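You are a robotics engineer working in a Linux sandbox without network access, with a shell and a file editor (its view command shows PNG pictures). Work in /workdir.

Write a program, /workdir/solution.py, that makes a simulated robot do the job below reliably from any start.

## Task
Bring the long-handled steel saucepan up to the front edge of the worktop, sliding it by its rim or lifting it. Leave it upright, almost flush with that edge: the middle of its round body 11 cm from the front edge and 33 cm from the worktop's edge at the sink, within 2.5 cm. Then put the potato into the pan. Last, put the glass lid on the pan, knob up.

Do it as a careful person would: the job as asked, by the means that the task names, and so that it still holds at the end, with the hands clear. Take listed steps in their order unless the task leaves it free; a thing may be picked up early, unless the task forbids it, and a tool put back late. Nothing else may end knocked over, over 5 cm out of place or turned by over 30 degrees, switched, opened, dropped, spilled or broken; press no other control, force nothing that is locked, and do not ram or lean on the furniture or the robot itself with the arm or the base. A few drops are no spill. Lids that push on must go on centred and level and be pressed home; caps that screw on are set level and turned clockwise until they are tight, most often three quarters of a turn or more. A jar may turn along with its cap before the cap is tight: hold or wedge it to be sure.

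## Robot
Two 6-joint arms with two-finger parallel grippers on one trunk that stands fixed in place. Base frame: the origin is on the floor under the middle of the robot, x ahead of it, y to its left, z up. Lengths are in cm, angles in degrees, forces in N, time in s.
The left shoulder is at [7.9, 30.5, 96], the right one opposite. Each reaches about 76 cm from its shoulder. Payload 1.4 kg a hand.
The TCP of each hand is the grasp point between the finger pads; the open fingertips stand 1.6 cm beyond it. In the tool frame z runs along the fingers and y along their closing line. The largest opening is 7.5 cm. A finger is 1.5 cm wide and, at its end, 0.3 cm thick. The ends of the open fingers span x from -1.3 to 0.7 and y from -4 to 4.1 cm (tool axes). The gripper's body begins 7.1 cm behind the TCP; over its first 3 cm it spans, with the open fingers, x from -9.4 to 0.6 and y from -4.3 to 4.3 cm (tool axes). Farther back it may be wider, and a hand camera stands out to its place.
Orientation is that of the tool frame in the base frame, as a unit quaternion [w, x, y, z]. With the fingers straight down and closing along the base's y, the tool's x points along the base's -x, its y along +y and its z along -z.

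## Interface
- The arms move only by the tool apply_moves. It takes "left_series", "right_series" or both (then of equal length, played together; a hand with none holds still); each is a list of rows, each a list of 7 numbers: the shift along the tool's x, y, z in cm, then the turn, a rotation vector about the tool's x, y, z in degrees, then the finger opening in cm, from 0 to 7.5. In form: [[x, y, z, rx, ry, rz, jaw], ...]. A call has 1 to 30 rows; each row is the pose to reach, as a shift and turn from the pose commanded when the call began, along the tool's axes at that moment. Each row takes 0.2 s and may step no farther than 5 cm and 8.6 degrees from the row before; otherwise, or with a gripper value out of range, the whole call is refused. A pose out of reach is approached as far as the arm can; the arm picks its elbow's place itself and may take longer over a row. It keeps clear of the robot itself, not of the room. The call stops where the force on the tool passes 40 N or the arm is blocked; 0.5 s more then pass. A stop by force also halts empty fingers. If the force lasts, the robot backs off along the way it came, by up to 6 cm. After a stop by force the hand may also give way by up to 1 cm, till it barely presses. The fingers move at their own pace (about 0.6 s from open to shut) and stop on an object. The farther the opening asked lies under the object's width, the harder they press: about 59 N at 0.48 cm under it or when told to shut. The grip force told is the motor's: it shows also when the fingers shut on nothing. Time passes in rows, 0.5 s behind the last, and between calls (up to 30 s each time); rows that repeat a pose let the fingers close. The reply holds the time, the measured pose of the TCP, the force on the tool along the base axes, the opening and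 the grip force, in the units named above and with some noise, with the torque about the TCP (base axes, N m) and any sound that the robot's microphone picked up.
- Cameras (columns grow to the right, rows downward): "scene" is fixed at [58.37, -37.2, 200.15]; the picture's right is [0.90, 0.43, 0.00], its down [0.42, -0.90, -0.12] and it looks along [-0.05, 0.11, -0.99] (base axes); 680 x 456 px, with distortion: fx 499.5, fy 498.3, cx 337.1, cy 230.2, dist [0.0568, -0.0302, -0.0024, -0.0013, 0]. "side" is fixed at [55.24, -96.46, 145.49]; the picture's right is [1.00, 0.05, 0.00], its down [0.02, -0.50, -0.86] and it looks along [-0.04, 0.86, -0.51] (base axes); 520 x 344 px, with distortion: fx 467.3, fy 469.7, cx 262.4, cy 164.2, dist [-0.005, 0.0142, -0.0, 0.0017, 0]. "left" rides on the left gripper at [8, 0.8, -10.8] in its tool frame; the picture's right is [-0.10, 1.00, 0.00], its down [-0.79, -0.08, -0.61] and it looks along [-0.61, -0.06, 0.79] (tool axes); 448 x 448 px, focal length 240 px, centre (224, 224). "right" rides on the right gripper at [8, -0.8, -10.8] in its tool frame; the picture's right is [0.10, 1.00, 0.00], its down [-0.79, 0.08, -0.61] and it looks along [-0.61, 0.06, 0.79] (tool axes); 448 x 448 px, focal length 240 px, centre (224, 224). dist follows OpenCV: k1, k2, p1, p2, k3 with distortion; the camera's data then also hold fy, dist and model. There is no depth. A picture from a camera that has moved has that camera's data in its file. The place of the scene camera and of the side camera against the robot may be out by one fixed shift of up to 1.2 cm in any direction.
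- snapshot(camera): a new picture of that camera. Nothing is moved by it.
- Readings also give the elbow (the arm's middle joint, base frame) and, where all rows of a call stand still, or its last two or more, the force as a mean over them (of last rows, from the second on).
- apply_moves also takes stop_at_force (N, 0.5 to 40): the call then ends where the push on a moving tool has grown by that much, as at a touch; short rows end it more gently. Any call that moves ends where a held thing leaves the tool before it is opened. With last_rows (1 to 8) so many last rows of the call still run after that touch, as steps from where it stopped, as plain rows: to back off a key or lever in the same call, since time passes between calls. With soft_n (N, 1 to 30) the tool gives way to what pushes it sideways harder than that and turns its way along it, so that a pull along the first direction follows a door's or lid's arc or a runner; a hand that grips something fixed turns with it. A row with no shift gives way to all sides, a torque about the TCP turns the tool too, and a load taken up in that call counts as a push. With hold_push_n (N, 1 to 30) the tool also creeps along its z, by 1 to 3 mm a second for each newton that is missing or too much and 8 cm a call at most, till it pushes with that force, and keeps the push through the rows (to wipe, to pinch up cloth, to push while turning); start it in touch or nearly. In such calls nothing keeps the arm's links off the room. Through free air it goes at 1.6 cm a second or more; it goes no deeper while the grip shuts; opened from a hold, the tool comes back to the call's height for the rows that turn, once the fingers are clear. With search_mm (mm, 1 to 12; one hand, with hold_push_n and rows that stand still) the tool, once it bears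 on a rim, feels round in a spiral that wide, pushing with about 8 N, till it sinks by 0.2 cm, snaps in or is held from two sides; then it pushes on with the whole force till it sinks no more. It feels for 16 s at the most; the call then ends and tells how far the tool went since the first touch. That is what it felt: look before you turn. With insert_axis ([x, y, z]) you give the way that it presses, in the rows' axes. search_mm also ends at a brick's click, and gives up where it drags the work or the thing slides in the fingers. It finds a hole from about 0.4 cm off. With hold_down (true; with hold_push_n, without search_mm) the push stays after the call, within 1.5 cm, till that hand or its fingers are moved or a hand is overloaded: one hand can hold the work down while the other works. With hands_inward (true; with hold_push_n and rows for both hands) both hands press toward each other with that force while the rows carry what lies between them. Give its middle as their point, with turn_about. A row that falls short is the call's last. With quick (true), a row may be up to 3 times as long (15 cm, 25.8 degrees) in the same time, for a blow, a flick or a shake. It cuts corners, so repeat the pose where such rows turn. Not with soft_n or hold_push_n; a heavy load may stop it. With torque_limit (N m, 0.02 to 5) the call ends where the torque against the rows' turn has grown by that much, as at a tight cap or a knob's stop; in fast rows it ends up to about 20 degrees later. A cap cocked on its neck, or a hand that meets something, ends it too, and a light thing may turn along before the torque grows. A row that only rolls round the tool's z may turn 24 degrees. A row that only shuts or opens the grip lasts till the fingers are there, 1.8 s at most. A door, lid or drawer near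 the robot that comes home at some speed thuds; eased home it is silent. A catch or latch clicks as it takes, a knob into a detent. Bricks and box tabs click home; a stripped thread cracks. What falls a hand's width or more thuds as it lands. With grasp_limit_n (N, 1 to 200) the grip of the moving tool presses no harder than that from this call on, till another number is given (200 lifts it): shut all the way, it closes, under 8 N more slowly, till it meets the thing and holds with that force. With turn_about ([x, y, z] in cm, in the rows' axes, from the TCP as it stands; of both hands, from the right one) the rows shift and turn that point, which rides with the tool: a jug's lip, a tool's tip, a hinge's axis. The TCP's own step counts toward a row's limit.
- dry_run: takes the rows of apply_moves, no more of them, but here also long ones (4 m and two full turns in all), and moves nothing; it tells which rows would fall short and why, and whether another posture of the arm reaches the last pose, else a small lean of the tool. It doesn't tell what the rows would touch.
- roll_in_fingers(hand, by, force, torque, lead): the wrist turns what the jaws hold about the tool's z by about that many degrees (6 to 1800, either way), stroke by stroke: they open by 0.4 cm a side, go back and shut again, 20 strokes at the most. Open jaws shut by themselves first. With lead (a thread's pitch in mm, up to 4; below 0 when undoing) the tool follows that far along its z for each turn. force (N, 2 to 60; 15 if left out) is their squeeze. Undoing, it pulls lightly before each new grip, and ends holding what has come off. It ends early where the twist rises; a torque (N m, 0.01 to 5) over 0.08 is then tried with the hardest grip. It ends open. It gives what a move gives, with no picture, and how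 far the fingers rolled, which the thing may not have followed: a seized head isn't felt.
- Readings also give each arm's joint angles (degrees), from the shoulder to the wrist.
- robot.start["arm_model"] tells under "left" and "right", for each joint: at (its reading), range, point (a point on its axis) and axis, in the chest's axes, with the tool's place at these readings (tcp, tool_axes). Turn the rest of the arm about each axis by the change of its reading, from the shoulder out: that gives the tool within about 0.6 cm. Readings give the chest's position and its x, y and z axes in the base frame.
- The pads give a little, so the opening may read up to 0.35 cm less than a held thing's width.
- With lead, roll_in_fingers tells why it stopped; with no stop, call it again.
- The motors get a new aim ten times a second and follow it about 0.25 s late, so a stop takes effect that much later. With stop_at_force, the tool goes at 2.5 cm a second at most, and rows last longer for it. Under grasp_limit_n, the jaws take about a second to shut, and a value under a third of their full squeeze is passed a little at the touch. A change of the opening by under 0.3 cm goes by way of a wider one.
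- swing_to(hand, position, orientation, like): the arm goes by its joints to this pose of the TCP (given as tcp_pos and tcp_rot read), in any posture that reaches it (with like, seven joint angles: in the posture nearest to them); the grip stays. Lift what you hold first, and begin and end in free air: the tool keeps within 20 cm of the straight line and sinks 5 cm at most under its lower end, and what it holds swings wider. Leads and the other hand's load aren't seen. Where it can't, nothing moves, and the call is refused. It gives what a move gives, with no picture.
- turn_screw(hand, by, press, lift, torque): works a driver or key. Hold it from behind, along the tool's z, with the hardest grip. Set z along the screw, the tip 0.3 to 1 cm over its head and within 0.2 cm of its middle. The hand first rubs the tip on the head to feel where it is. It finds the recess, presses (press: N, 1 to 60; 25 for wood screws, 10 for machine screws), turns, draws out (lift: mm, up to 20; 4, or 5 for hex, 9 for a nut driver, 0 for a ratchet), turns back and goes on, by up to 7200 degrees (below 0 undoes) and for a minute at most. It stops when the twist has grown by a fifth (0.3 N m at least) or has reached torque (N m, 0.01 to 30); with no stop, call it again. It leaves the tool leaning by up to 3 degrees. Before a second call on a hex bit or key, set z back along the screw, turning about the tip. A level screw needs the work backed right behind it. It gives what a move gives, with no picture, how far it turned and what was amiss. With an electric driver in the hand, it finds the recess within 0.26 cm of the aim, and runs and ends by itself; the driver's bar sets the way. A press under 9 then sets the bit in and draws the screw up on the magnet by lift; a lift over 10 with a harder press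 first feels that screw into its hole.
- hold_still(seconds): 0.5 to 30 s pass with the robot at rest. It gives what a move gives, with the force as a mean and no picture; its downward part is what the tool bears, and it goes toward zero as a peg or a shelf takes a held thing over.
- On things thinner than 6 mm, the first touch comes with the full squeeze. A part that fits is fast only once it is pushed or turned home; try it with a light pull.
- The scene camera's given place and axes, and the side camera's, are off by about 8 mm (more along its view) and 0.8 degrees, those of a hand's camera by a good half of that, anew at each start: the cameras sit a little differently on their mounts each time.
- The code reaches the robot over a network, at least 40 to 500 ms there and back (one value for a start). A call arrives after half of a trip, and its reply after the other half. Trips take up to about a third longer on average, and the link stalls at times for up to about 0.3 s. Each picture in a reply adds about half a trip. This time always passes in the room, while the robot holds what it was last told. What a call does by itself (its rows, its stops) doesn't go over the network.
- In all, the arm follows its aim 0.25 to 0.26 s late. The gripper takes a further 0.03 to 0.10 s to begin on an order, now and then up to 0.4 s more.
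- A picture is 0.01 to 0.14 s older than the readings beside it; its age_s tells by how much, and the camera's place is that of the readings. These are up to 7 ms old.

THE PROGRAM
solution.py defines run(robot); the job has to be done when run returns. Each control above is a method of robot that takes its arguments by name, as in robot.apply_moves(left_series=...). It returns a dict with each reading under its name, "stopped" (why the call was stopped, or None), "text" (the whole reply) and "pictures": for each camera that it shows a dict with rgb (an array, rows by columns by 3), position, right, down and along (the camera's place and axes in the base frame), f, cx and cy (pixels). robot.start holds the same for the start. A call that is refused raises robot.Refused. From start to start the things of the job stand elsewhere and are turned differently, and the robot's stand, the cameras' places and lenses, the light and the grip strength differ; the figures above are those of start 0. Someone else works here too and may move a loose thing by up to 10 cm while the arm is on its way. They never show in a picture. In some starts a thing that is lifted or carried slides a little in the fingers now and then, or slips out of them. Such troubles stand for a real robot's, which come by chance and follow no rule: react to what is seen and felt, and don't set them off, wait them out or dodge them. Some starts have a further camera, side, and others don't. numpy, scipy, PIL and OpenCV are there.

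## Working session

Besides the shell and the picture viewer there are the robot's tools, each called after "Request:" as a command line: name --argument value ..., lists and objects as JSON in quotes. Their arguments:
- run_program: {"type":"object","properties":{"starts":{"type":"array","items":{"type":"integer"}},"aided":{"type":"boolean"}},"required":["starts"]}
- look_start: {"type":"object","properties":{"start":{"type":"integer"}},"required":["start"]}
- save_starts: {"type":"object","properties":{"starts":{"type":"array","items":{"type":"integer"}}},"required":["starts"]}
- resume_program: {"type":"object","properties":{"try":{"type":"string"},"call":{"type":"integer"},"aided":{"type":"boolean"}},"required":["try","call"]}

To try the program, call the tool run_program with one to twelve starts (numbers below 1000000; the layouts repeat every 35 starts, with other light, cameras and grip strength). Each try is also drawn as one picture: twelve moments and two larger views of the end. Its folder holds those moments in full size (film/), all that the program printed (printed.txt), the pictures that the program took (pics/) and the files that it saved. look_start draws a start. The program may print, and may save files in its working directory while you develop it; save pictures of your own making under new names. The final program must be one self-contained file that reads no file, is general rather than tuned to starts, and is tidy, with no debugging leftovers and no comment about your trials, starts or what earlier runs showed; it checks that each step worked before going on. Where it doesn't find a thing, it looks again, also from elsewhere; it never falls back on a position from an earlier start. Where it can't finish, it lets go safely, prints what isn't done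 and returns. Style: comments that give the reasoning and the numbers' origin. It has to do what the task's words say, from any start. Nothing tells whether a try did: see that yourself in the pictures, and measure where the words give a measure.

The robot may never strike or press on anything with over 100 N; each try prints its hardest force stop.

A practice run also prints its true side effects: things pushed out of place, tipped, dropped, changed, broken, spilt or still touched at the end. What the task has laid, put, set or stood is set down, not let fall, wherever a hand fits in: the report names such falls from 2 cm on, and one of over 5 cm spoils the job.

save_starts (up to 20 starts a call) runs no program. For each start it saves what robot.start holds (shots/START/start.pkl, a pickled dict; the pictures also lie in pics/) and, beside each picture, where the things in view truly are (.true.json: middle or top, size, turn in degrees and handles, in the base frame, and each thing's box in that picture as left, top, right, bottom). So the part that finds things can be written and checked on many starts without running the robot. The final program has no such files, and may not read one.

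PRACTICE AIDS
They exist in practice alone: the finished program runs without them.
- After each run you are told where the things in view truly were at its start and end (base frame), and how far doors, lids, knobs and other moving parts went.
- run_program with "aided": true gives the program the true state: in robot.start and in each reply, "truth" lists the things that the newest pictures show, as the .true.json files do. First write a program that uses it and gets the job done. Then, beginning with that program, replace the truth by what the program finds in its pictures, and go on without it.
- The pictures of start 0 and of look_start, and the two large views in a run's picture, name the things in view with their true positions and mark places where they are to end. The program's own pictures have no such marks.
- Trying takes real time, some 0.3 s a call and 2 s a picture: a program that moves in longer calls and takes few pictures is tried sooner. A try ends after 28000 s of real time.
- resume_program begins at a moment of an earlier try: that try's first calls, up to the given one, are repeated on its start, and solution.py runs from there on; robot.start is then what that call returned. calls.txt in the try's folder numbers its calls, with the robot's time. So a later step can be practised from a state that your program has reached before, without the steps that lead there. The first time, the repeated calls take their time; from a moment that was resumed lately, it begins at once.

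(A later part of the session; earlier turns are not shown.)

```bash
cd /workdir; sed -n 880,1240p solution.py
```

```text
                found["pan"] = at(levelled(view, pan)[0] - shift, RIM_Z)
                found["handle"] = find_handle(view, pan)
            if lid and "lid" not in found:
                foot = levelled(view, lid)[0] - shift
                found.update(lid=at(foot, TOP), lid_axes=np.eye(3))
                if pan and apart(lid.point, pan.point) < PAN_R + 3:
                    # It lies on the pan. The potato was seen in there; now the knob hides it.
                    found.update(lid=at(foot, RIM_Z - SEAT_DEPTH), potato_heading=0,
                                 potato=at(found["pan"], self.seen.potato[2]))
                elif pan and angle_between(lid.axes[:, 2], pan.axes[:, 2]) > 20:
                    lid = propped(Fit(found["pan"]), bearing(lid.point - pan.point))
                    found.update(lid=lid.point, lid_axes=lid.axes)
            if potato and "potato" not in found:
                found.update(potato=potato[0] - shift, potato_heading=potato[1])
            if "potato" not in self.brought and "potato" in found and "pan" in found:
                if apart(found["potato"], found["pan"]) < PAN_R:
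                    del found["potato"]    # the steel mirrors the wooden floor
            missing = [name for name in ("pan", "potato", "lid") if name not in found]
            if not missing:
                break
        else:
            raise Setback(f"the {' and the '.join(missing)} can't be found")
        self.seen = Things(self.on_worktop(np.array([FROM_FRONT, FROM_SINK, 0])), **found)
        if not self.seen.covered:
            self.seated = False
        if self.seen.lid[2] == TOP:
            self.brought = {"potato"} if self.seen.filled else set()
        if self.seated:    # the lid then tells the pan's place better than the rim it hides
            self.seen = self.seen._replace(pan=at(self.seen.lid, RIM_Z))
        self.shift = self.shift / 2    # it may hold a move that a thing made between two looks

    def sight(self, view, name, outline, guess=None, least=IN_VIEW, axis=UP):
        """Find the pan or the lid in a hand's picture: its place, and the hand's error."""
        found = locate(view, outline, guess or Fit(getattr(self.things, name)), 7, least)
        if found is None:
            raise Setback(f"the {name} is not where it was")
        point, error = levelled(view, found, axis)
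        self.confirm(name, point)
        return point, error

    def confirm(self, name, point):
        """Take a hand camera's word for a thing's place, as far as the cameras can disagree."""
        shift = at(point - getattr(self.seen, name), 0)
        if max(length(shift), length(shift - self.shift)) > self.leeway:
            self.leeway += 1    # if it keeps happening, the cameras do disagree that much
            raise Setback(f"the {name} has been moved")
        self.shift = shift

    # The pan

    def slide_pan(self):
        """Pinch the rim and drag the pan to its place, with the hand keeping its height."""
        plan = plan_slide(self.arms, self.things)
        arm = plan[0] if plan else self.arm_nearest(self.things.pan)
        heading = arm.toward(self.things.pan)
        arm.travel(at(self.things.pan, TRAVEL_Z) - 12 * unit(heading), tool(heading, 35))
        rim, error = self.sight(arm.look(), "pan", pan_outline)
        things = self.things
        plan = plan_slide([arm], things)
        if not plan:
            self.draw_pan(arm, rim)
            return
        _, point, axes, swing = plan
        point, axes = point + (rim[2] - RIM_Z) * UP, error.T @ axes

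        # A last look before going down, from 5 cm over the rim; only part of it is in view.
        arm.jaw = 5.5
        arm.travel(point + at(-4 * axes[:, 2], max(5.5, 7 - (axes @ CAMERA)[2])), axes)
        view = arm.look()
        again = locate(view, pan_outline, expected(view, rim, error), least=HALF_HIDDEN)
        if again is None or apart(levelled(view, again)[0], rim) > 2.5:
            raise Setback("the pan is not where it was")

        # The wall with its flare is 0.5 to 1.1 cm thick; a harder pinch on it tips the pan.
        if not arm.reach_in(point, axes, 1.2) or not 0.15 < arm.grip(30) < 2:
            raise Setback("the fingers missed the pan's rim")
        point, axes = arm.point, arm.axes
        for part in (0.5, 1):
            target, turned, _ = slid(things, point, axes, swing, part)
            arm.move(target, turned, 1.2)
        if apart(arm.point, target) > 0.6:
            arm.move(target, turned)
        arm.release(4.5)
        self.slides += 1

    def draw_pan(self, arm, rim):
        """Draw a pan that is too far off to pinch by its near rim; the next look tells how far."""
        point, axes, pull = plan_draw(arm, self.things)
        point = point + (rim[2] - RIM_Z) * UP
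        arm.jaw = 4
        arm.travel(point + 3 * UP, axes)
        arm.reach_in(point - 0.3 * UP, axes, 1)    # so that the fingers bear lightly on it
        arm.move(arm.point + pull, axes, 0.7)
        arm.settle(arm.point + 4 * UP, axes, 1, within=1)

    # The potato

    def pick_potato(self, into_pan):
        """Grip it across its width, looking again at each stage of the approach."""
        arm, axes, *_ = plan_potato(self.arms, self.things, into_pan)
        point = self.things.potato
        arm.travel(at(point - 5 * axes[:, 2], RIM_Z + 5), axes)
        for back in (5.5, 2.8, 0):
            view = arm.look()
            found = find_potato(view, around(point, 3 + back / 2))
            if found is None or apart(found[0], point) > 1.5 + back:
                raise Setback("the potato is not where it was")
            point = found[0]
            if back > 5:
                self.confirm("potato", point)
                _, axes, *put = plan_potato([arm], self.things, into_pan)
            if back:
                arm.settle(point - back * axes[:, 2], axes, 2)

        # The opening must lie between the potato's height and its width, give or take 0.6 cm.
        if not arm.reach_in(point, axes, 0.8) or not 4.8 < arm.grip(40) < 7.3:
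            raise Setback("the fingers missed the potato")
        arm.load = Load("potato", POTATO[0] / 2, 3.5, arm.point, arm.axes)
        return arm, *put

    def put_potato(self):
        arm, offset, axes = self.pick_potato(True)
        self.brought.add("potato")
        grip = arm.load
        high = RIM_Z + 6    # it hangs at most 4.5 cm under the TCP
        arm.settle(at(grip.point, high), arm.leaned(at(grip.point, high), grip.axes), 2, within=1)
        over = at(self.things.pan + offset, high) - 3 * unit(arm.toward(self.things.pan))
        arm.settle(over, arm.leaned(over, axes), 2, within=0.5)
        rim, error = self.sight(arm.look(), "pan", pan_outline, least=HALF_HIDDEN)

        # Down to the pan's floor, so that it is set there and doesn't fall.
        turned = axes @ grip.axes.T @ turn(UP * self.seen.potato_heading)
        height = half_height(turned) + grip.point[2] - self.seen.potato[2]
        point = rim + offset + (FLOOR_Z - RIM_Z + height) * UP
        way = [(p, arm.leaned(p, error.T @ axes)) for p in (at(point, high - 1), point + 4 * UP, point)]
        for pose in way:
            arm.move(*pose, 1.2)
        if arm.point[2] > point[2] + 0.3:
            arm.move(*way[-1])
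        if length(arm.point - point) > 2:
            raise Setback("the potato does not get down into the pan")
        arm.release()
        for pose in way[1::-1]:
            arm.move(*pose, 1.5)

    # The lid

    def pick_lid(self, onto_pan):
        """Grip the knob's head (4 cm wide) square to the lid, also if that lies askew."""
        arm, axes, _ = plan_lid(self.arms, self.things, onto_pan)
        knob, frame = self.things.knob, self.things.lid_axes
        over = knob - frame @ (6 * unit(bearing(axes[:, 2])) - 4.8 * UP)
        arm.travel(at(over, max(over[2], RIM_Z + 4)), frame @ axes)
        guess = Fit(self.things.lid, frame)
        _, error = self.sight(arm.look(), "lid", lid_outline, guess, axis=frame[:, 2])
        _, axes, put_axes = plan_lid([arm], self.things, onto_pan)
        knob = self.things.knob
        found = Fit(knob - KNOB_H * frame[:, 2] @ error, error.T @ frame)
        near = knob - frame @ (2 * unit(bearing(axes[:, 2])) - 2.5 * UP)
        arm.settle(near, found.axes @ axes, 2, within=0.5)
        for _ in range(3):
            found = locate(arm.look(), lid_outline, found)
            if found is None or length(found.point + KNOB_H * found.axes[:, 2] - knob) > 2:
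                raise Setback("the lid is not where it was")
            knob = found.point + KNOB_H * found.axes[:, 2]
            if length(knob - arm.point) < 0.3:
                break
            arm.move(knob, found.axes @ axes, 1)
        self.seated = False
        if not 3.3 < arm.grip(200) < 4.5:    # the hardest grip, or the lid swings on its knob
            raise Setback("the fingers missed the lid's knob")
        arm.load = Load("lid", LID_R, 1.5, arm.point + (TOP + KNOB_H - self.seen.knob[2]) * UP,
                        frame.T @ arm.axes, found.axes[:, 2] @ arm.axes)
        return arm, put_axes

    def aim_lid(self, arm, aim, close=False):
        """Renew the aim for the held lid. With close, None if no rim shows under the lid.

        Lid and rim come from one picture, so the errors of hand and camera cancel, as does
        any slide of the knob in the fingers. Only a misread heading stays, as level circles
        don't show it; it puts the lid up to 0.6 cm to one side. From close over the pan,
        where the lid hides most of the rim, just that is measured.
        """
        view = arm.look()
        up = arm.axes @ arm.load.axis
        lid = locate(view, lid_outline, Fit(arm.point - KNOB_H * up, turn_onto(UP, up)))
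        if lid is None:
            raise Setback("the lid does not sit well in the fingers")
        view.erase(lid_outline, lid)
        pan = expected(view, aim.rim, aim.error)
        if close:
            found = fit(view, pan_outline, pan.point, [0.15, 0.15, 0.05], 0.1, pan.axes)
            side = arm.axes[:, 1]
            if found.score < 0.15:
                return None
            rim = aim.rim + side * (side @ (found.point - pan.point))
        else:
            rim, error = self.sight(view, "pan", pan_outline, pan, least=HALF_HIDDEN)
            aim = aim._replace(rim=rim, error=error, viewpoint=(arm.point, arm.axes))
        level = turn_onto(lid.axes[:, 2], aim.error[2])
        seat = rim - SEAT_DEPTH * UP - aim.error @ level @ (lid.point - arm.point)
        return aim._replace(seat=seat, axes=level @ arm.axes)

    def line_up_lid(self, arm, aim):
        """Level the lid and look again, till the aim stays as it is."""
        for _ in range(4):
            arm.settle(aim.lookout, aim.axes, 2, within=0.4)
            aim = self.aim_lid(arm, aim)
            if length(turn_vector(aim.axes @ arm.axes.T)) < 2 and length(aim.lookout - arm.point) < 1:
                break
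        return aim

    def put_lid(self):
        arm, axes = self.pick_lid(True)
        self.brought.add("lid")
        grip, things, start = arm.load, self.things, arm.point
        axes = turn(UP * (bearing(axes[:, 2]) - bearing(grip.axes[:, 2]))) @ grip.axes

        # The grip has told how far the hand's height and tilt are misread: up to 3 cm and 7 degrees.
        rim = things.pan + (grip.point[2] - TOP - KNOB_H) * UP
        aim = LidAim(rim + (KNOB_H - SEAT_DEPTH) * UP, axes, rim, turn_onto(axes @ grip.axis, UP), None)

        arm.settle(start + 2 * UP, arm.axes, 1, within=0.7)    # off its support, before any turn
        if not things.covered:    # come up 3 cm clear of the pan's flared rim
            lacking = PAN_R + LID_R + 3 - apart(start, things.pan)
            start += max(lacking, 0) * unit(bearing(start - things.pan))
        high = at(start, aim.lookout[2] + 1.5)    # room for the lid to tilt, if the hand has to lean
        arm.settle(high, arm.leaned(high, grip.axes), 2, within=0.7)
        aim = self.line_up_lid(arm, aim)

        # If no rim shows from close by, the pan may have been moved: back to where all of it is seen.
        arm.settle(aim.seat + 2 * UP, aim.axes, 1.5, within=0.3)
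        aim = self.aim_lid(arm, aim, close=True) or self.line_up_lid(arm, aim)

        # The rim's flare centres the lid from 0.4 cm off; the last step presses it home.
        arm.settle(aim.seat + 1.8 * UP, aim.axes, 1.5, within=0.15)
        for height in (0.6, -0.1, -0.3):
            arm.move(aim.seat + height * UP, aim.axes, 0.5)
        arm.release()
        self.check_seat(arm, aim)

    def check_seat(self, arm, aim):
        """Compare the lid with the rim, as that was seen from the same spot.

        A lid caught on the rim lies 4 degrees askew, 0.8 cm aside and 0.3 cm high. These three
        signs then add up to 3; for a seated lid the fit's noise makes about 1 at most.
        """
        arm.settle(*aim.viewpoint, 1.5, within=0.4)
        view = arm.look()
        home = expected(view, aim.rim - SEAT_DEPTH * UP, aim.error)
        lid = locate(view, lid_outline, home)
        if lid is None:
            raise Setback("the lid is not to be seen on the pan")
        askew, off = angle_between(lid.axes[:, 2], home.axes[:, 2]), lid.point - home.point
        if askew / 4 + length(off[:2]) / 0.8 + off[2] / 0.3 > 1.7:
            raise Setback("the lid does not lie level in the rim")
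        self.seated = True

    # Making room, and getting out of trouble

    def set_aside(self, arm):
        """Set the load down at the nearest free place that is off the pan's way.

        The worktop is bare for 26 cm from its front edge and 77 cm from the sink.
        """
        load, things = arm.load, self.things
        other, room = (things.lid, LID_R) if load.name == "potato" else (things.potato, POTATO[0] / 2)
        edge = load.radius + 2
        places = grid(np.arange(edge, 26.5 - load.radius), np.arange(edge, 77 - load.radius))
        places = self.on_worktop(places + (load.point[2] - TOP) * UP) + self.shift
        free = ~things.in_pans_way(places, load.radius + 3.5) & (apart(places, other) > edge + room)
        for place in sorted(places[free], key=lambda place: apart(place, load.point)):
            axes = turn(UP * (arm.toward(place) - arm.toward(load.point))) @ load.axes
            if arm.slack(place + UP, axes) > 2 and clearance(place, axes, OPEN, things, load.name) > 1:
                break
        else:
            place, axes = load.point, load.axes
        blocked = (to_segment(things.pan[:2], arm.point[:2], place[:2]) < PAN_R + load.radius + 1
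                   or any(clearance(p + 2 * UP, axes, OPEN, things, load.name) < 0
                          for p in np.linspace(at(arm.point, place[2]), place, 8)))
        z = place[2] + (RIM_Z - TOP + 2.5 if blocked else 2)
        for p, r in ((at(arm.point, max(z, arm.point[2])), arm.axes), (at(place, z), axes)):
            arm.settle(p, arm.leaned(p, r), 1.5, within=0.7)
        for _ in range(2):
            arm.move(place - 0.1 * UP, axes, 1)
        arm.release()
        arm.move(arm.point - 3 * axes[:, 2] + UP, step=1.5)

    def move_lid_aside(self):
        self.set_aside(self.pick_lid(False)[0])

    def move_potato_aside(self):
        self.set_aside(self.pick_potato(False)[0])

    def clear_hands(self):
        """Set down what is held, let go, and get out of the scene camera's view."""
        for arm in self.arms:
            if arm.load:
                self.set_aside(arm)
            elif arm.jaw == 0:
                arm.release(min(arm.width + 4, OPEN))
            arm.park()

    # Deciding

    def pan_placed(self):
        """The task allows 2.5 cm and the look is good to 0.5; ask for less while it comes cheap."""
        allowed = 1 + 0.2 * self.slides + 0.4 * self.seen.filled + 0.3 * self.seated
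        return apart(self.seen.pan, self.seen.goal) < min(allowed, 2)

    def next_step(self):
        """The first of the task's steps that the last look shows undone, or making room for it."""
        seen = self.seen
        under_handle = not seen.filled and seen.potato_to_handle() < 6    # no room for the fingers
        if not self.pan_placed() or (under_handle and self.slides < 4):
            if seen.in_pans_way(seen.lid, LID_R + 1):
                return self.move_lid_aside
            if not seen.filled and seen.in_pans_way(seen.potato, POTATO[0] / 2):
                return self.move_potato_aside
            return self.slide_pan
        if not seen.filled:
            return self.put_potato
        return None if self.seated else self.put_lid

    def give_up(self):
        undone = [text for done, text in (
            (self.seen and self.pan_placed(), "the pan is not at the front edge"),
            (self.seen and self.seen.filled, "the potato is not in the pan"),
            (self.seated, "the lid is not on the pan")) if not done]
        for _ in range(3):
            try:
                self.clear_hands()
                break
            except (Setback, self.robot.Refused) as trouble:
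                print("While letting go:", trouble)
        print("Not done:", "; ".join(undone) or "the last look could not confirm the result")


def run(robot):
    job = Job(robot)
    for rounds_left in range(15, -1, -1):    # three steps, and ample room to mend them
        try:
            job.clear_hands()
            job.survey()
            job.clear_hands()
            step = job.next_step()
            if step is None:
                print("Done: the pan stands at the front edge, with the potato in it and the lid on.")
                return
            if rounds_left:
                step()
        except (Setback, robot.Refused) as trouble:
            print("Looking again:", trouble)
    job.give_up()
```

Request:
run_program --starts '[2000,2001,2002,2003,2004,2005,2006,2007,2008,2009,2010,2011]' --aided false

```text
start 2000: the program ran to its end; ended at 169 s after 104 calls; force stops 0; side effects: none; picture: runs/030_start2000/film.png
truly, at the start (base frame, cm): saucepan middle [68.1, -18.5, 94.9], turned -90.0 degrees; long worktop top [47.0, 42.0, 90.0], turned -90.0 degrees; potato middle [40.5, -27.1, 92.6], turned -18.0 degrees; saucepan lid middle [48.3, 28.2, 92.9], turned -100.0 degrees; dishwasher start button middle [35.4, -23.6, 79.1], slid to -0.0 (shut 0.0, open 0.2); bottle brush middle [63.5, 30.0, 93.2], turned -92.0 degrees; cutlery drawer middle [53.2, 60.5, 72.7], slid to 0.0 (shut 0.0, open 46.0); dish brush middle [70.5, 27.0, 92.0], turned -86.0 degrees
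truly, at the end (base frame, cm): saucepan middle [49.0, -6.6, 94.9], turned -54.0 degrees; long worktop top [47.0, 42.0, 90.0], turned -90.0 degrees; potato middle [44.4, 0.0, 93.1], turned 46.0 degrees; saucepan lid middle [44.2, 0.1, 101.6], turned -133.0 degrees
truly, parts that move: dishwasher start button slides from 0 (shut) to 2 (open) mm: -0 at the start, -0 to -0 on the way, -0 at the end; cutlery drawer slides from 0 (shut) to 460 (open) mm: 0 at the start, 0 to 0 on the way, 0 at the end; dishwasher program dial turns from 0 (shut) to 240 (open) degrees: 0 at the start, 0 to 0 on the way, 0 at the end
Done: the pan stands at the front edge, with the potato in it and the lid on.

start 2001: the program ran to its end; ended at 162 s after 95 calls; force stops 0; side effects: none; picture: runs/030_start2001/film.png
truly, at the start (base frame, cm): saucepan middle [70.1, -25.8, 94.9], turned -90.0 degrees; long worktop top [47.0, 27.0, 90.0], turned -90.0 degrees; potato middle [45.1, -39.8, 92.6], turned 168.0 degrees; saucepan lid middle [50.0, 8.0, 92.9], turned -90.0 degrees; dishwasher start button middle [35.4, -38.6, 79.1], slid to -0.0 (shut 0.0, open 0.2); cutlery drawer middle [53.2, 45.5, 72.7], slid to 0.0 (shut 0.0, open 46.0); bottle brush middle [63.5, 15.0, 93.2], turned -92.0 degrees
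truly, at the end (base frame, cm): saucepan middle [50.4, -20.4, 94.9], turned -45.0 degrees; long worktop top [47.0, 27.0, 90.0], turned -90.0 degrees; potato middle [44.0, -14.5, 93.1], turned -155.0 degrees; saucepan lid middle [44.6, -14.5, 101.5], turned -97.0 degrees
truly, parts that move: dishwasher start button slides from 0 (shut) to 2 (open) mm: -0 at the start, -0 to -0 on the way, -0 at the end; cutlery drawer slides from 0 (shut) to 460 (open) mm: 0 at the start, 0 to 0 on the way, 0 at the end; dishwasher program dial turns from 0 (shut) to 240 (open) degrees: 0 at the start, 0 to 0 on the way, 0 at the end
Looking again: the lid is not where it was
Done: the pan stands at the front edge, with the potato in it and the lid on.

start 2002: the program ran to its end; ended at 234 s after 139 calls; force stops 0; side effects: none; picture: runs/030_start2002/film.png
truly, at the start (base frame, cm): saucepan middle [69.5, -24.7, 94.9], turned -90.0 degrees; long worktop top [47.0, 37.0, 90.0], turned -90.0 degrees; potato middle [54.5, -30.6, 92.6], turned 101.0 degrees; saucepan lid middle [49.3, 8.4, 92.9], turned -91.0 degrees; dishwasher start button middle [35.4, -28.5, 79.1], slid to -0.0 (shut 0.0, open 0.2); cutlery drawer middle [53.2, 55.5, 72.7], slid to 0.0 (shut 0.0, open 46.0); bottle brush middle [63.5, 25.0, 93.2], turned -92.0 degrees; dishwasher program dial middle [34.5, -0.7, 79.7], turned to 0.0 degrees (shut 0.0, open 240.0)
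truly, at the end (base frame, cm): saucepan middle [51.3, -9.4, 94.9], turned -33.0 degrees; long worktop top [47.0, 37.0, 90.0], turned -90.0 degrees; potato middle [43.7, -4.8, 93.1], turned 38.0 degrees; saucepan lid middle [44.4, -5.0, 101.6], turned -102.0 degrees
truly, parts that move: dishwasher start button slides from 0 (shut) to 2 (open) mm: -0 at the start, -0 to -0 on the way, -0 at the end; cutlery drawer slides from 0 (shut) to 460 (open) mm: 0 at the start, 0 to 0 on the way, 0 at the end; dishwasher program dial turns from 0 (shut) to 240 (open) degrees: 0 at the start, 0 to 0 on the way, 0 at the end; dishwasher power button slides from 0 (shut) to 2 (open) mm: -0 at the start, -0 to -0 on the way, -0 at the end
Looking again: the pan is not where it was
Done: the pan stands at the front edge, with the potato in it and the lid on.

start 2003: the program ran to its end; ended at 132 s after 87 calls; force stops 0; side effects: none; picture: runs/030_start2003/film.png
truly, at the start (base frame, cm): saucepan middle [72.8, -14.6, 94.9], turned -90.0 degrees; long worktop top [52.0, 47.0, 90.0], turned -90.0 degrees; potato middle [52.9, -21.7, 92.6], turned 175.0 degrees; saucepan lid middle [55.0, 28.0, 92.9], turned -90.0 degrees; dishwasher program dial middle [39.5, 9.3, 79.7], turned to 0.0 degrees (shut 0.0, open 240.0); bottle brush middle [68.5, 35.0, 93.2], turned -92.0 degrees
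truly, at the end (base frame, cm): saucepan middle [54.3, -1.0, 94.9], turned -46.0 degrees; long worktop top [52.0, 47.0, 90.0], turned -90.0 degrees; potato middle [49.3, 5.7, 93.1], turned -137.0 degrees; saucepan lid middle [48.6, 4.9, 101.5], turned -114.0 degrees
truly, parts that move: dishwasher program dial turns from 0 (shut) to 240 (open) degrees: 0 at the start, 0 to 0 on the way, 0 at the end; cutlery drawer slides from 0 (shut) to 460 (open) mm: 0 at the start, 0 to 0 on the way, 0 at the end; dishwasher start button slides from 0 (shut) to 2 (open) mm: -0 at the start, -0 to -0 on the way, -0 at the end
Done: the pan stands at the front edge, with the potato in it and the lid on.

start 2004: the program ran to its end; ended at 136 s after 92 calls; force stops 0; side effects: none; picture: runs/030_start2004/film.png
truly, at the start (base frame, cm): saucepan middle [66.9, -21.3, 94.9], turned -90.0 degrees; long worktop top [47.0, 42.0, 90.0], turned -90.0 degrees; potato middle [42.3, -29.9, 92.6], turned 87.0 degrees; saucepan lid middle [49.7, 27.9, 92.9], turned -90.0 degrees; dishwasher start button middle [35.4, -23.6, 79.1], slid to -0.0 (shut 0.0, open 0.2); dishwasher program dial middle [34.5, 4.3, 79.7], turned to 0.0 degrees (shut 0.0, open 240.0); bottle brush middle [63.5, 30.0, 93.2], turned -92.0 degrees; cutlery drawer middle [53.2, 60.5, 72.7], slid to 0.0 (shut 0.0, open 46.0); dish brush middle [70.5, 27.0, 92.0], turned -86.0 degrees
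truly, at the end (base frame, cm): saucepan middle [47.5, -6.9, 94.9], turned -62.0 degrees; long worktop top [47.0, 42.0, 90.0], turned -90.0 degrees; potato middle [44.0, 0.9, 93.1], turned -136.0 degrees; saucepan lid middle [43.4, 0.5, 101.6], turned -129.0 degrees
truly, parts that move: dishwasher start button slides from 0 (shut) to 2 (open) mm: -0 at the start, -0 to -0 on the way, -0 at the end; dishwasher program dial turns from 0 (shut) to 240 (open) degrees: 0 at the start, 0 to 0 on the way, 0 at the end; cutlery drawer slides from 0 (shut) to 460 (open) mm: 0 at the start, 0 to 0 on the way, 0 at the end
Done: the pan stands at the front edge, with the potato in it and the lid on.

start 2005: the program ran to its end; ended at 149 s after 83 calls; force stops 0; side effects: none; picture: runs/030_start2005/film.png
truly, at the start (base frame, cm): saucepan middle [66.7, -25.5, 94.9], turned -90.0 degrees; long worktop top [42.0, 27.0, 90.0], turned -90.0 degrees; potato middle [46.2, -41.8, 92.6], turned -70.0 degrees; saucepan lid middle [45.0, 8.0, 92.9], turned -90.0 degrees; dishwasher start button middle [30.4, -38.6, 79.1], slid to -0.0 (shut 0.0, open 0.2); bottle brush middle [58.5, 15.0, 93.2], turned -92.0 degrees; cutlery drawer middle [48.2, 45.5, 72.7], slid to 0.0 (shut 0.0, open 46.0); dish brush middle [65.5, 12.0, 92.0], turned -86.0 degrees; dishwasher program dial middle [29.5, -10.8, 79.7], turned to 0.0 degrees (shut 0.0, open 240.0)
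truly, at the end (base frame, cm): saucepan middle [45.8, -19.1, 94.9], turned -31.0 degrees; long worktop top [42.0, 27.0, 90.0], turned -90.0 degrees; potato middle [37.6, -15.3, 93.1], turned 28.0 degrees; saucepan lid middle [38.7, -14.6, 101.6], turned -107.0 degrees
truly, parts that move: dishwasher start button slides from 0 (shut) to 2 (open) mm: -0 at the start, -0 to -0 on the way, -0 at the end; cutlery drawer slides from 0 (shut) to 460 (open) mm: 0 at the start, 0 to 0 on the way, 0 at the end; dishwasher program dial turns from 0 (shut) to 240 (open) degrees: 0 at the start, 0 to 0 on the way, 0 at the end
Done: the pan stands at the front edge, with the potato in it and the lid on.

start 2006: the program ran to its end; ended at 132 s after 90 calls; force stops 0; side effects: none; picture: runs/030_start2006/film.png
truly, at the start (base frame, cm): saucepan middle [68.3, -19.5, 94.9], turned -90.0 degrees; potato middle [49.1, -28.7, 92.6], turned -78.0 degrees; saucepan lid middle [52.9, 23.4, 92.9], turned -177.0 degrees; dishwasher start button middle [40.4, -28.5, 79.1], slid to -0.0 (shut 0.0, open 0.2); dishwasher power button middle [40.4, 5.1, 79.1], slid to -0.0 (shut 0.0, open 0.2); bottle brush middle [68.5, 25.0, 93.2], turned -92.0 degrees; cutlery drawer middle [58.2, 55.5, 72.7], slid to 0.0 (shut 0.0, open 46.0)
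truly, at the end (base frame, cm): saucepan middle [53.9, -10.2, 94.9], turned -44.0 degrees; potato middle [48.3, -3.8, 93.1], turned -144.0 degrees; saucepan lid middle [48.0, -4.5, 101.5], turned 152.0 degrees; dishwasher start button middle [40.4, -28.5, 79.1], slid to -0.0 (shut 0.0, open 0.2)
truly, parts that move: dishwasher start button slides from 0 (shut) to 2 (open) mm: -0 at the start, -0 to -0 on the way, -0 at the end; dishwasher power button slides from 0 (shut) to 2 (open) mm: -0 at the start, -0 to -0 on the way, -0 at the end; cutlery drawer slides from 0 (shut) to 460 (open) mm: 0 at the start, 0 to 0 on the way, 0 at the end
Done: the pan stands at the front edge, with the potato in it and the lid on.

start 2007: the program ran to its end; ended at 179 s after 102 calls; force stops 0; side effects: none; picture: runs/030_start2007/film.png
truly, at the start (base frame, cm): saucepan middle [66.6, -26.7, 94.9], turned -90.0 degrees; potato middle [47.3, -37.0, 92.6], turned -124.0 degrees; saucepan lid middle [49.3, 11.7, 92.9], turned 178.0 degrees; dishwasher start button middle [35.4, -33.5, 79.1], slid to -0.0 (shut 0.0, open 0.2); cutlery drawer middle [53.2, 50.5, 72.7], slid to 0.0 (shut 0.0, open 46.0); bottle brush middle [63.5, 20.0, 93.2], turned -92.0 degrees
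truly, at the end (base frame, cm): saucepan middle [51.4, -14.5, 94.9], turned -39.0 degrees; potato middle [44.9, -9.3, 93.1], turned -150.0 degrees; saucepan lid middle [45.0, -9.2, 101.5], turned 175.0 degrees
truly, parts that move: dishwasher start button slides from 0 (shut) to 2 (open) mm: -0 at the start, -0 to -0 on the way, -0 at the end; cutlery drawer slides from 0 (shut) to 460 (open) mm: 0 at the start, 0 to 0 on the way, 0 at the end
Looking again: the lid slipped out of the fingers
Done: the pan stands at the front edge, with the potato in it and the lid on.

start 2008: the program ran to its end; ended at 238 s after 144 calls; force stops 0; side effects: none; picture: runs/030_start2008/film.png
truly, at the start (base frame, cm): saucepan middle [67.3, -15.0, 94.9], turned -90.0 degrees; long worktop top [47.0, 42.0, 90.0], turned -90.0 degrees; potato middle [50.2, -26.8, 92.6], turned -62.0 degrees; saucepan lid middle [48.6, 14.1, 92.9], turned 172.0 degrees; dishwasher start button middle [35.4, -23.6, 79.1], slid to -0.0 (shut 0.0, open 0.2); dishwasher program dial middle [34.5, 4.3, 79.7], turned to 0.0 degrees (shut 0.0, open 240.0); bottle brush middle [63.5, 30.0, 93.2], turned -92.0 degrees; cutlery drawer middle [53.2, 60.5, 72.7], slid to 0.0 (shut 0.0, open 46.0); dish brush middle [70.5, 27.0, 92.0], turned -86.0 degrees
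truly, at the end (base frame, cm): saucepan middle [48.5, -6.1, 94.9], turned -49.0 degrees; long worktop top [47.0, 42.0, 90.0], turned -90.0 degrees; potato middle [41.9, -0.9, 93.1], turned 41.0 degrees; saucepan lid middle [43.0, 0.0, 101.6], turned 154.0 degrees
truly, parts that move: dishwasher start button slides from 0 (shut) to 2 (open) mm: -0 at the start, -0 to -0 on the way, -0 at the end; dishwasher program dial turns from 0 (shut) to 240 (open) degrees: 0 at the start, 0 to 0 on the way, 0 at the end; cutlery drawer slides from 0 (shut) to 460 (open) mm: 0 at the start, 0 to 0 on the way, 0 at the end
Looking again: the lid does not sit well in the fingers
Done: the pan stands at the front edge, with the potato in it and the lid on.

start 2009: the program ran to its end; ended at 130 s after 86 calls; force stops 0; side effects: none; picture: runs/030_start2009/film.png
truly, at the start (base frame, cm): saucepan middle [65.6, 9.3, 94.9], turned -90.0 degrees; long worktop top [42.0, 67.0, 90.0], turned -90.0 degrees; potato middle [48.0, -1.0, 92.6], turned 171.0 degrees; saucepan lid middle [45.0, 48.0, 92.9], turned -90.0 degrees; colander tray middle [55.5, -45.5, 85.2], turned -90.0 degrees; dishwasher power button middle [30.4, 35.1, 79.1], slid to -0.0 (shut 0.0, open 0.2); dishwasher program dial middle [29.5, 29.3, 79.7], turned to 0.0 degrees (shut 0.0, open 240.0); waste cover middle [62.2, -44.2, 67.6], turned -90.0 degrees; bottle brush middle [58.5, 55.0, 93.2], turned -92.0 degrees; dish brush middle [65.5, 52.0, 92.0], turned -86.0 degrees
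truly, at the end (base frame, cm): saucepan middle [46.6, 20.1, 94.9], turned -29.0 degrees; long worktop top [42.0, 67.0, 90.0], turned -90.0 degrees; potato middle [38.7, 24.1, 93.1], turned 172.0 degrees; saucepan lid middle [39.3, 24.1, 101.6], turned -124.0 degrees; bottle brush middle [58.5, 55.0, 93.2], turned -92.0 degrees; colander tray middle [55.5, -45.5, 85.2], turned -90.0 degrees
truly, parts that move: dishwasher power button slides from 0 (shut) to 2 (open) mm: -0 at the start, -0 to -0 on the way, -0 at the end; dishwasher program dial turns from 0 (shut) to 240 (open) degrees: 0 at the start, 0 to 0 on the way, 0 at the end; tap spout turns from 0 (shut) to 50 (open) degrees: 0 at the start, 0 to 0 on the way, 0 at the end
Done: the pan stands at the front edge, with the potato in it and the lid on.

start 2010: the program ran to its end; ended at 139 s after 88 calls; force stops 0; side effects: none; picture: runs/030_start2010/film.png
truly, at the start (base frame, cm): saucepan middle [66.7, -33.2, 94.9], turned -90.0 degrees; long worktop top [47.0, 22.0, 90.0], turned -90.0 degrees; potato middle [39.1, -47.7, 92.6], turned 107.0 degrees; saucepan lid middle [48.1, 6.9, 92.9], turned -85.0 degrees; dishwasher start button middle [35.4, -43.5, 79.1], slid to -0.0 (shut 0.0, open 0.2); bottle brush middle [63.5, 10.0, 93.2], turned -92.0 degrees; cutlery drawer middle [53.2, 40.5, 72.7], slid to 0.0 (shut 0.0, open 46.0); dishwasher program dial middle [34.5, -15.7, 79.7], turned to 0.0 degrees (shut 0.0, open 240.0)
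truly, at the end (base frame, cm): saucepan middle [47.7, -27.2, 94.9], turned -61.0 degrees; long worktop top [47.0, 22.0, 90.0], turned -90.0 degrees; potato middle [44.1, -19.7, 93.1], turned -158.0 degrees; saucepan lid middle [43.6, -19.9, 101.6], turned -113.0 degrees
truly, parts that move: dishwasher start button slides from 0 (shut) to 2 (open) mm: -0 at the start, -0 to -0 on the way, -0 at the end; cutlery drawer slides from 0 (shut) to 460 (open) mm: 0 at the start, 0 to 0 on the way, 0 at the end; dishwasher program dial turns from 0 (shut) to 240 (open) degrees: 0 at the start, 0 to 0 on the way, 0 at the end; dishwasher power button slides from 0 (shut) to 2 (open) mm: -0 at the start, -0 to -0 on the way, -0 at the end
Done: the pan stands at the front edge, with the potato in it and the lid on.

start 2011: the program ran to its end; ended at 141 s after 83 calls; force stops 0; side effects: none; picture: runs/030_start2011/film.png
truly, at the start (base frame, cm): saucepan middle [68.1, -20.4, 94.9], turned -90.0 degrees; long worktop top [47.0, 42.0, 90.0], turned -90.0 degrees; potato middle [43.7, -24.5, 92.6], turned -166.0 degrees; saucepan lid middle [49.5, 20.3, 92.9], turned -91.0 degrees; dishwasher start button middle [35.4, -23.6, 79.1], slid to -0.0 (shut 0.0, open 0.2); dishwasher power button middle [35.4, 10.0, 79.1], slid to -0.0 (shut 0.0, open 0.2); dishwasher program dial middle [34.5, 4.3, 79.7], turned to 0.0 degrees (shut 0.0, open 240.0); bottle brush middle [63.5, 30.0, 93.2], turned -92.0 degrees; cutlery drawer middle [53.2, 60.5, 72.7], slid to 0.0 (shut 0.0, open 46.0); dish brush middle [70.5, 27.0, 92.0], turned -86.0 degrees
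truly, at the end (base frame, cm): saucepan middle [49.0, -6.4, 94.9], turned -45.0 degrees; long worktop top [47.0, 42.0, 90.0], turned -90.0 degrees; potato middle [43.1, -0.7, 93.1], turned -137.0 degrees; saucepan lid middle [43.2, -0.5, 101.5], turned -119.0 degrees
truly, parts that move: dishwasher start button slides from 0 (shut) to 2 (open) mm: -0 at the start, -0 to -0 on the way, -0 at the end; dishwasher power button slides from 0 (shut) to 2 (open) mm: -0 at the start, -0 to -0 on the way, -0 at the end; dishwasher program dial turns from 0 (shut) to 240 (open) degrees: 0 at the start, 0 to 0 on the way, 0 at the end; cutlery drawer slides from 0 (shut) to 460 (open) mm: 0 at the start, 0 to 0 on the way, 0 at the end
Done: the pan stands at the front edge, with the potato in it and the lid on.
```

```bash
cat /workdir/dev/meas.py
```

```text
import pickle,sys,numpy as np
G=pickle.load(open('/workdir/dev/goals.pkl','rb'))
for l in sys.stdin:
    s,px,py,yaw,qx,qy,lx,ly=map(float,l.split()); a=np.radians(yaw); c=np.array([px,py])-8.3*np.array([np.cos(a),np.sin(a)])
    print(int(s),'pan off %.1f  potato from pan axis %.1f  lid off %.1f'%(np.linalg.norm(c-G[int(s)%35][:2]),np.hypot(qx-c[0],qy-c[1]),np.hypot(lx-c[0],ly-c[1])))
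```

```bash
cd /workdir; python3 dev/meas.py <<E
2000 49.0 -6.6 -54 44.4 0.0 44.2 0.1
2001 50.4 -20.4 -45 44.0 -14.5 44.6 -14.5
2002 51.3 -9.4 -33 43.7 -4.8 44.4 -5.0
2003 54.3 -1.0 -46 49.3 5.7 48.6 4.9
2004 47.5 -6.9 -62 44.0 0.9 43.4 0.5
2005 45.8 -19.1 -31 37.6 -15.3 38.7 -14.6
2006 53.9 -10.2 -44 48.3 -3.8 48.0 -4.5
2007 51.4 -14.5 -39 44.9 -9.3 45.0 -9.2
2008 48.5 -6.1 -49 41.9 -0.9 43.0 0.0
2009 46.6 20.1 -29 38.7 24.1 39.3 24.1
2010 47.7 -27.2 -61 44.1 -19.7 43.6 -19.9
2011 49.0 -6.4 -45 43.1 -0.7 43.2 -0.5
E
```

```text
2000 pan off 0.2  potato from pan axis 0.3  lid off 0.1
2001 pan off 0.7  potato from pan axis 0.5  lid off 0.1
2002 pan off 0.4  potato from pan axis 0.6  lid off 0.1
2003 pan off 0.5  potato from pan axis 1.1  lid off 0.1
2004 pan off 0.6  potato from pan axis 0.6  lid off 0.2
2005 pan off 0.4  potato from pan axis 1.2  lid off 0.2
2006 pan off 1.2  potato from pan axis 0.7  lid off 0.1
2007 pan off 1.2  potato from pan axis 0.1  lid off 0.1
2008 pan off 1.0  potato from pan axis 1.6  lid off 0.2
2009 pan off 0.9  potato from pan axis 0.6  lid off 0.0
2010 pan off 0.3  potato from pan axis 0.5  lid off 0.1
2011 pan off 1.0  potato from pan axis 0.2  lid off 0.1
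```

View /workdir/runs/030_start2008/film.png

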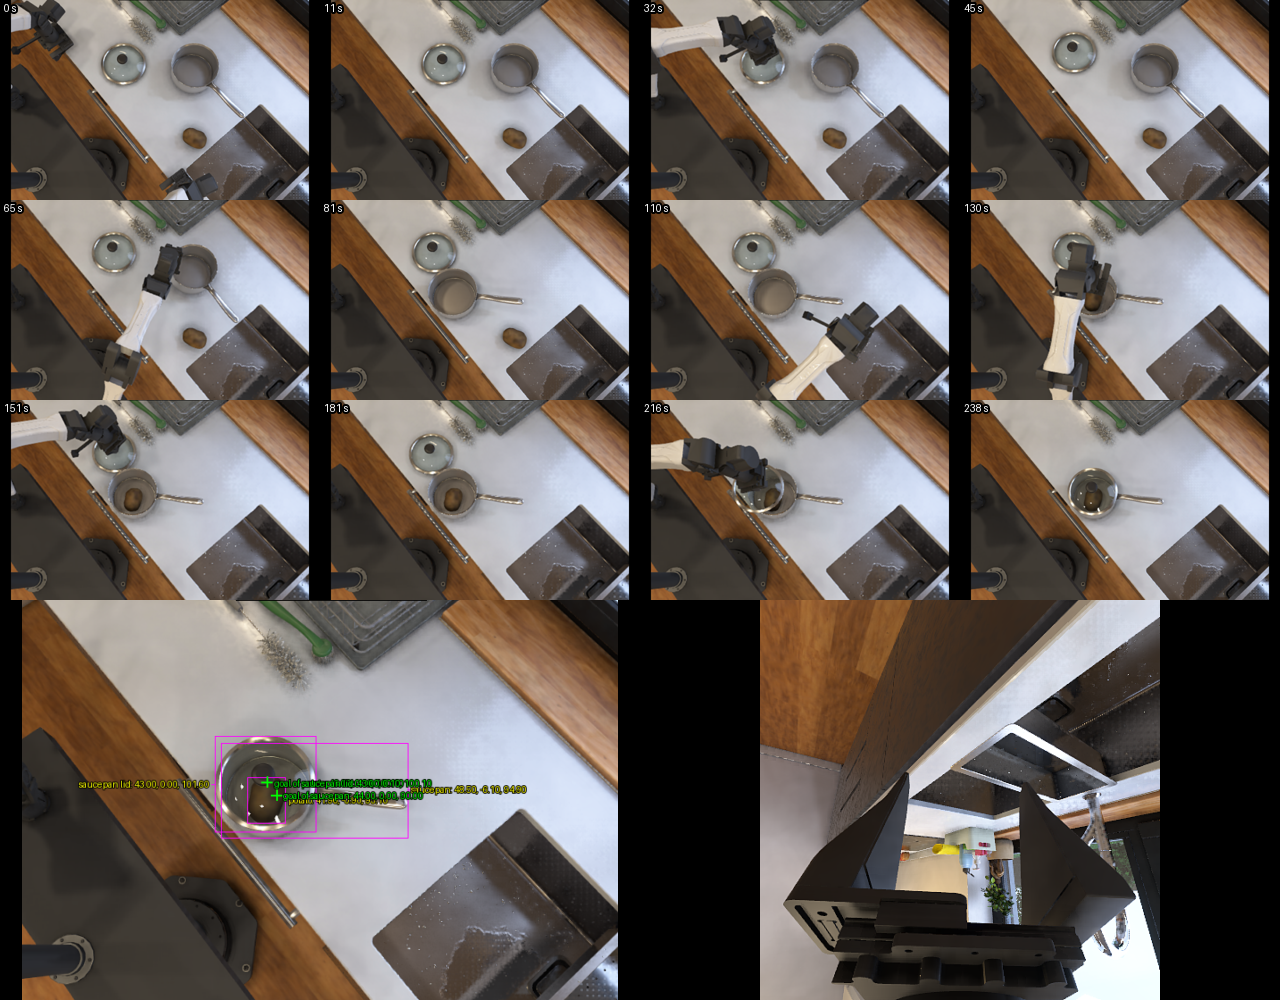

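View /workdir/runs/030_start2007/film.png

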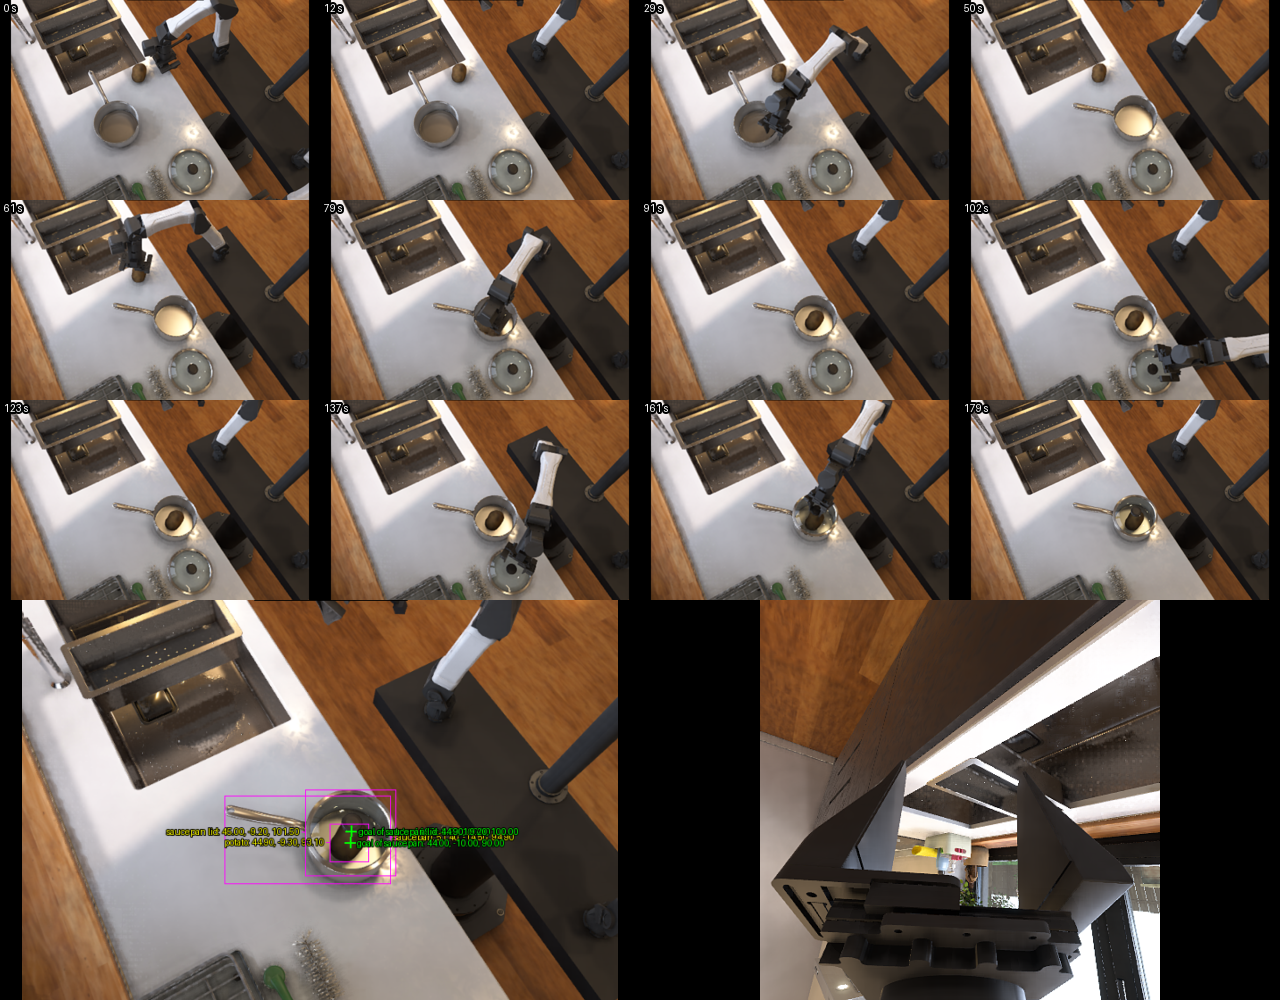

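```bash
cd /workdir/runs; ls 030_start2008/pics | grep png | tr '\n' ' '; echo; cut -c1-170 030_start2008/calls.txt | sed -n 85,118p; echo; ls 030_start2001/pics | grep png | tr '\n' ' '; echo; ls 030_start2002/pics | grep png | tr '\n' ' '
```

```text
000_left.png 000_right.png 000_scene.png 000_side.png 009_scene.png 013_left.png 016_left.png 019_left.png 021_left.png 038_scene.png 043_right.png 047_right.png 061_scene.png 065_right.png 072_right.png 076_right.png 087_right.png 098_scene.png 103_left.png 106_left.png 108_left.png 119_left.png 131_scene.png 134_left.png 137_left.png 140_left.png 148_left.png 151_left.png 154_left.png 158_left.png 170_left.png 173_scene.png 
85 145.7 s snapshot
86 148.0 s apply_moves
87 148.2 s snapshot
88 151.0 s apply_moves
89 152.3 s apply_moves
90 153.4 s apply_moves
91 154.3 s apply_moves
92 156.5 s apply_moves
93 157.4 s apply_moves
94 160.3 s apply_moves
95 161.1 s apply_moves
96 161.3 s snapshot
97 163.2 s apply_moves
98 166.8 s apply_moves
99 170.2 s apply_moves
100 171.1 s apply_moves
101 173.4 s apply_moves
102 174.7 s apply_moves
103 175.8 s apply_moves
104 177.1 s apply_moves
105 180.5 s apply_moves
106 180.7 s snapshot
107 185.2 s apply_moves
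108 186.3 s apply_moves
109 186.5 s snapshot
110 189.0 s apply_moves
111 189.9 s apply_moves
112 190.1 s snapshot
113 192.5 s apply_moves
114 192.7 s snapshot
115 195.5 s apply_moves
116 196.8 s apply_moves
117 197.9 s apply_moves
118 200.0 s apply_moves

000_left.png 000_right.png 000_scene.png 000_side.png 009_scene.png 013_right.png 019_right.png 034_scene.png 039_right.png 042_right.png 046_right.png 054_right.png 066_scene.png 071_right.png 076_right.png 081_scene.png 085_right.png 088_right.png 091_right.png 100_right.png 104_right.png 116_right.png 119_scene.png 
000_left.png 000_right.png 000_scene.png 000_side.png 009_scene.png 014_left.png 018_left.png 020_left.png 023_left.png 040_scene.png 045_right.png 049_right.png 063_scene.png 067_right.png 071_right.png 075_scene.png 079_right.png 083_right.png 095_scene.png 099_right.png 104_right.png 108_right.png 118_right.png 129_scene.png 132_left.png 136_left.png 138_left.png 140_left.png 150_left.png 154_left.png 163_left.png 167_scene.png 
```

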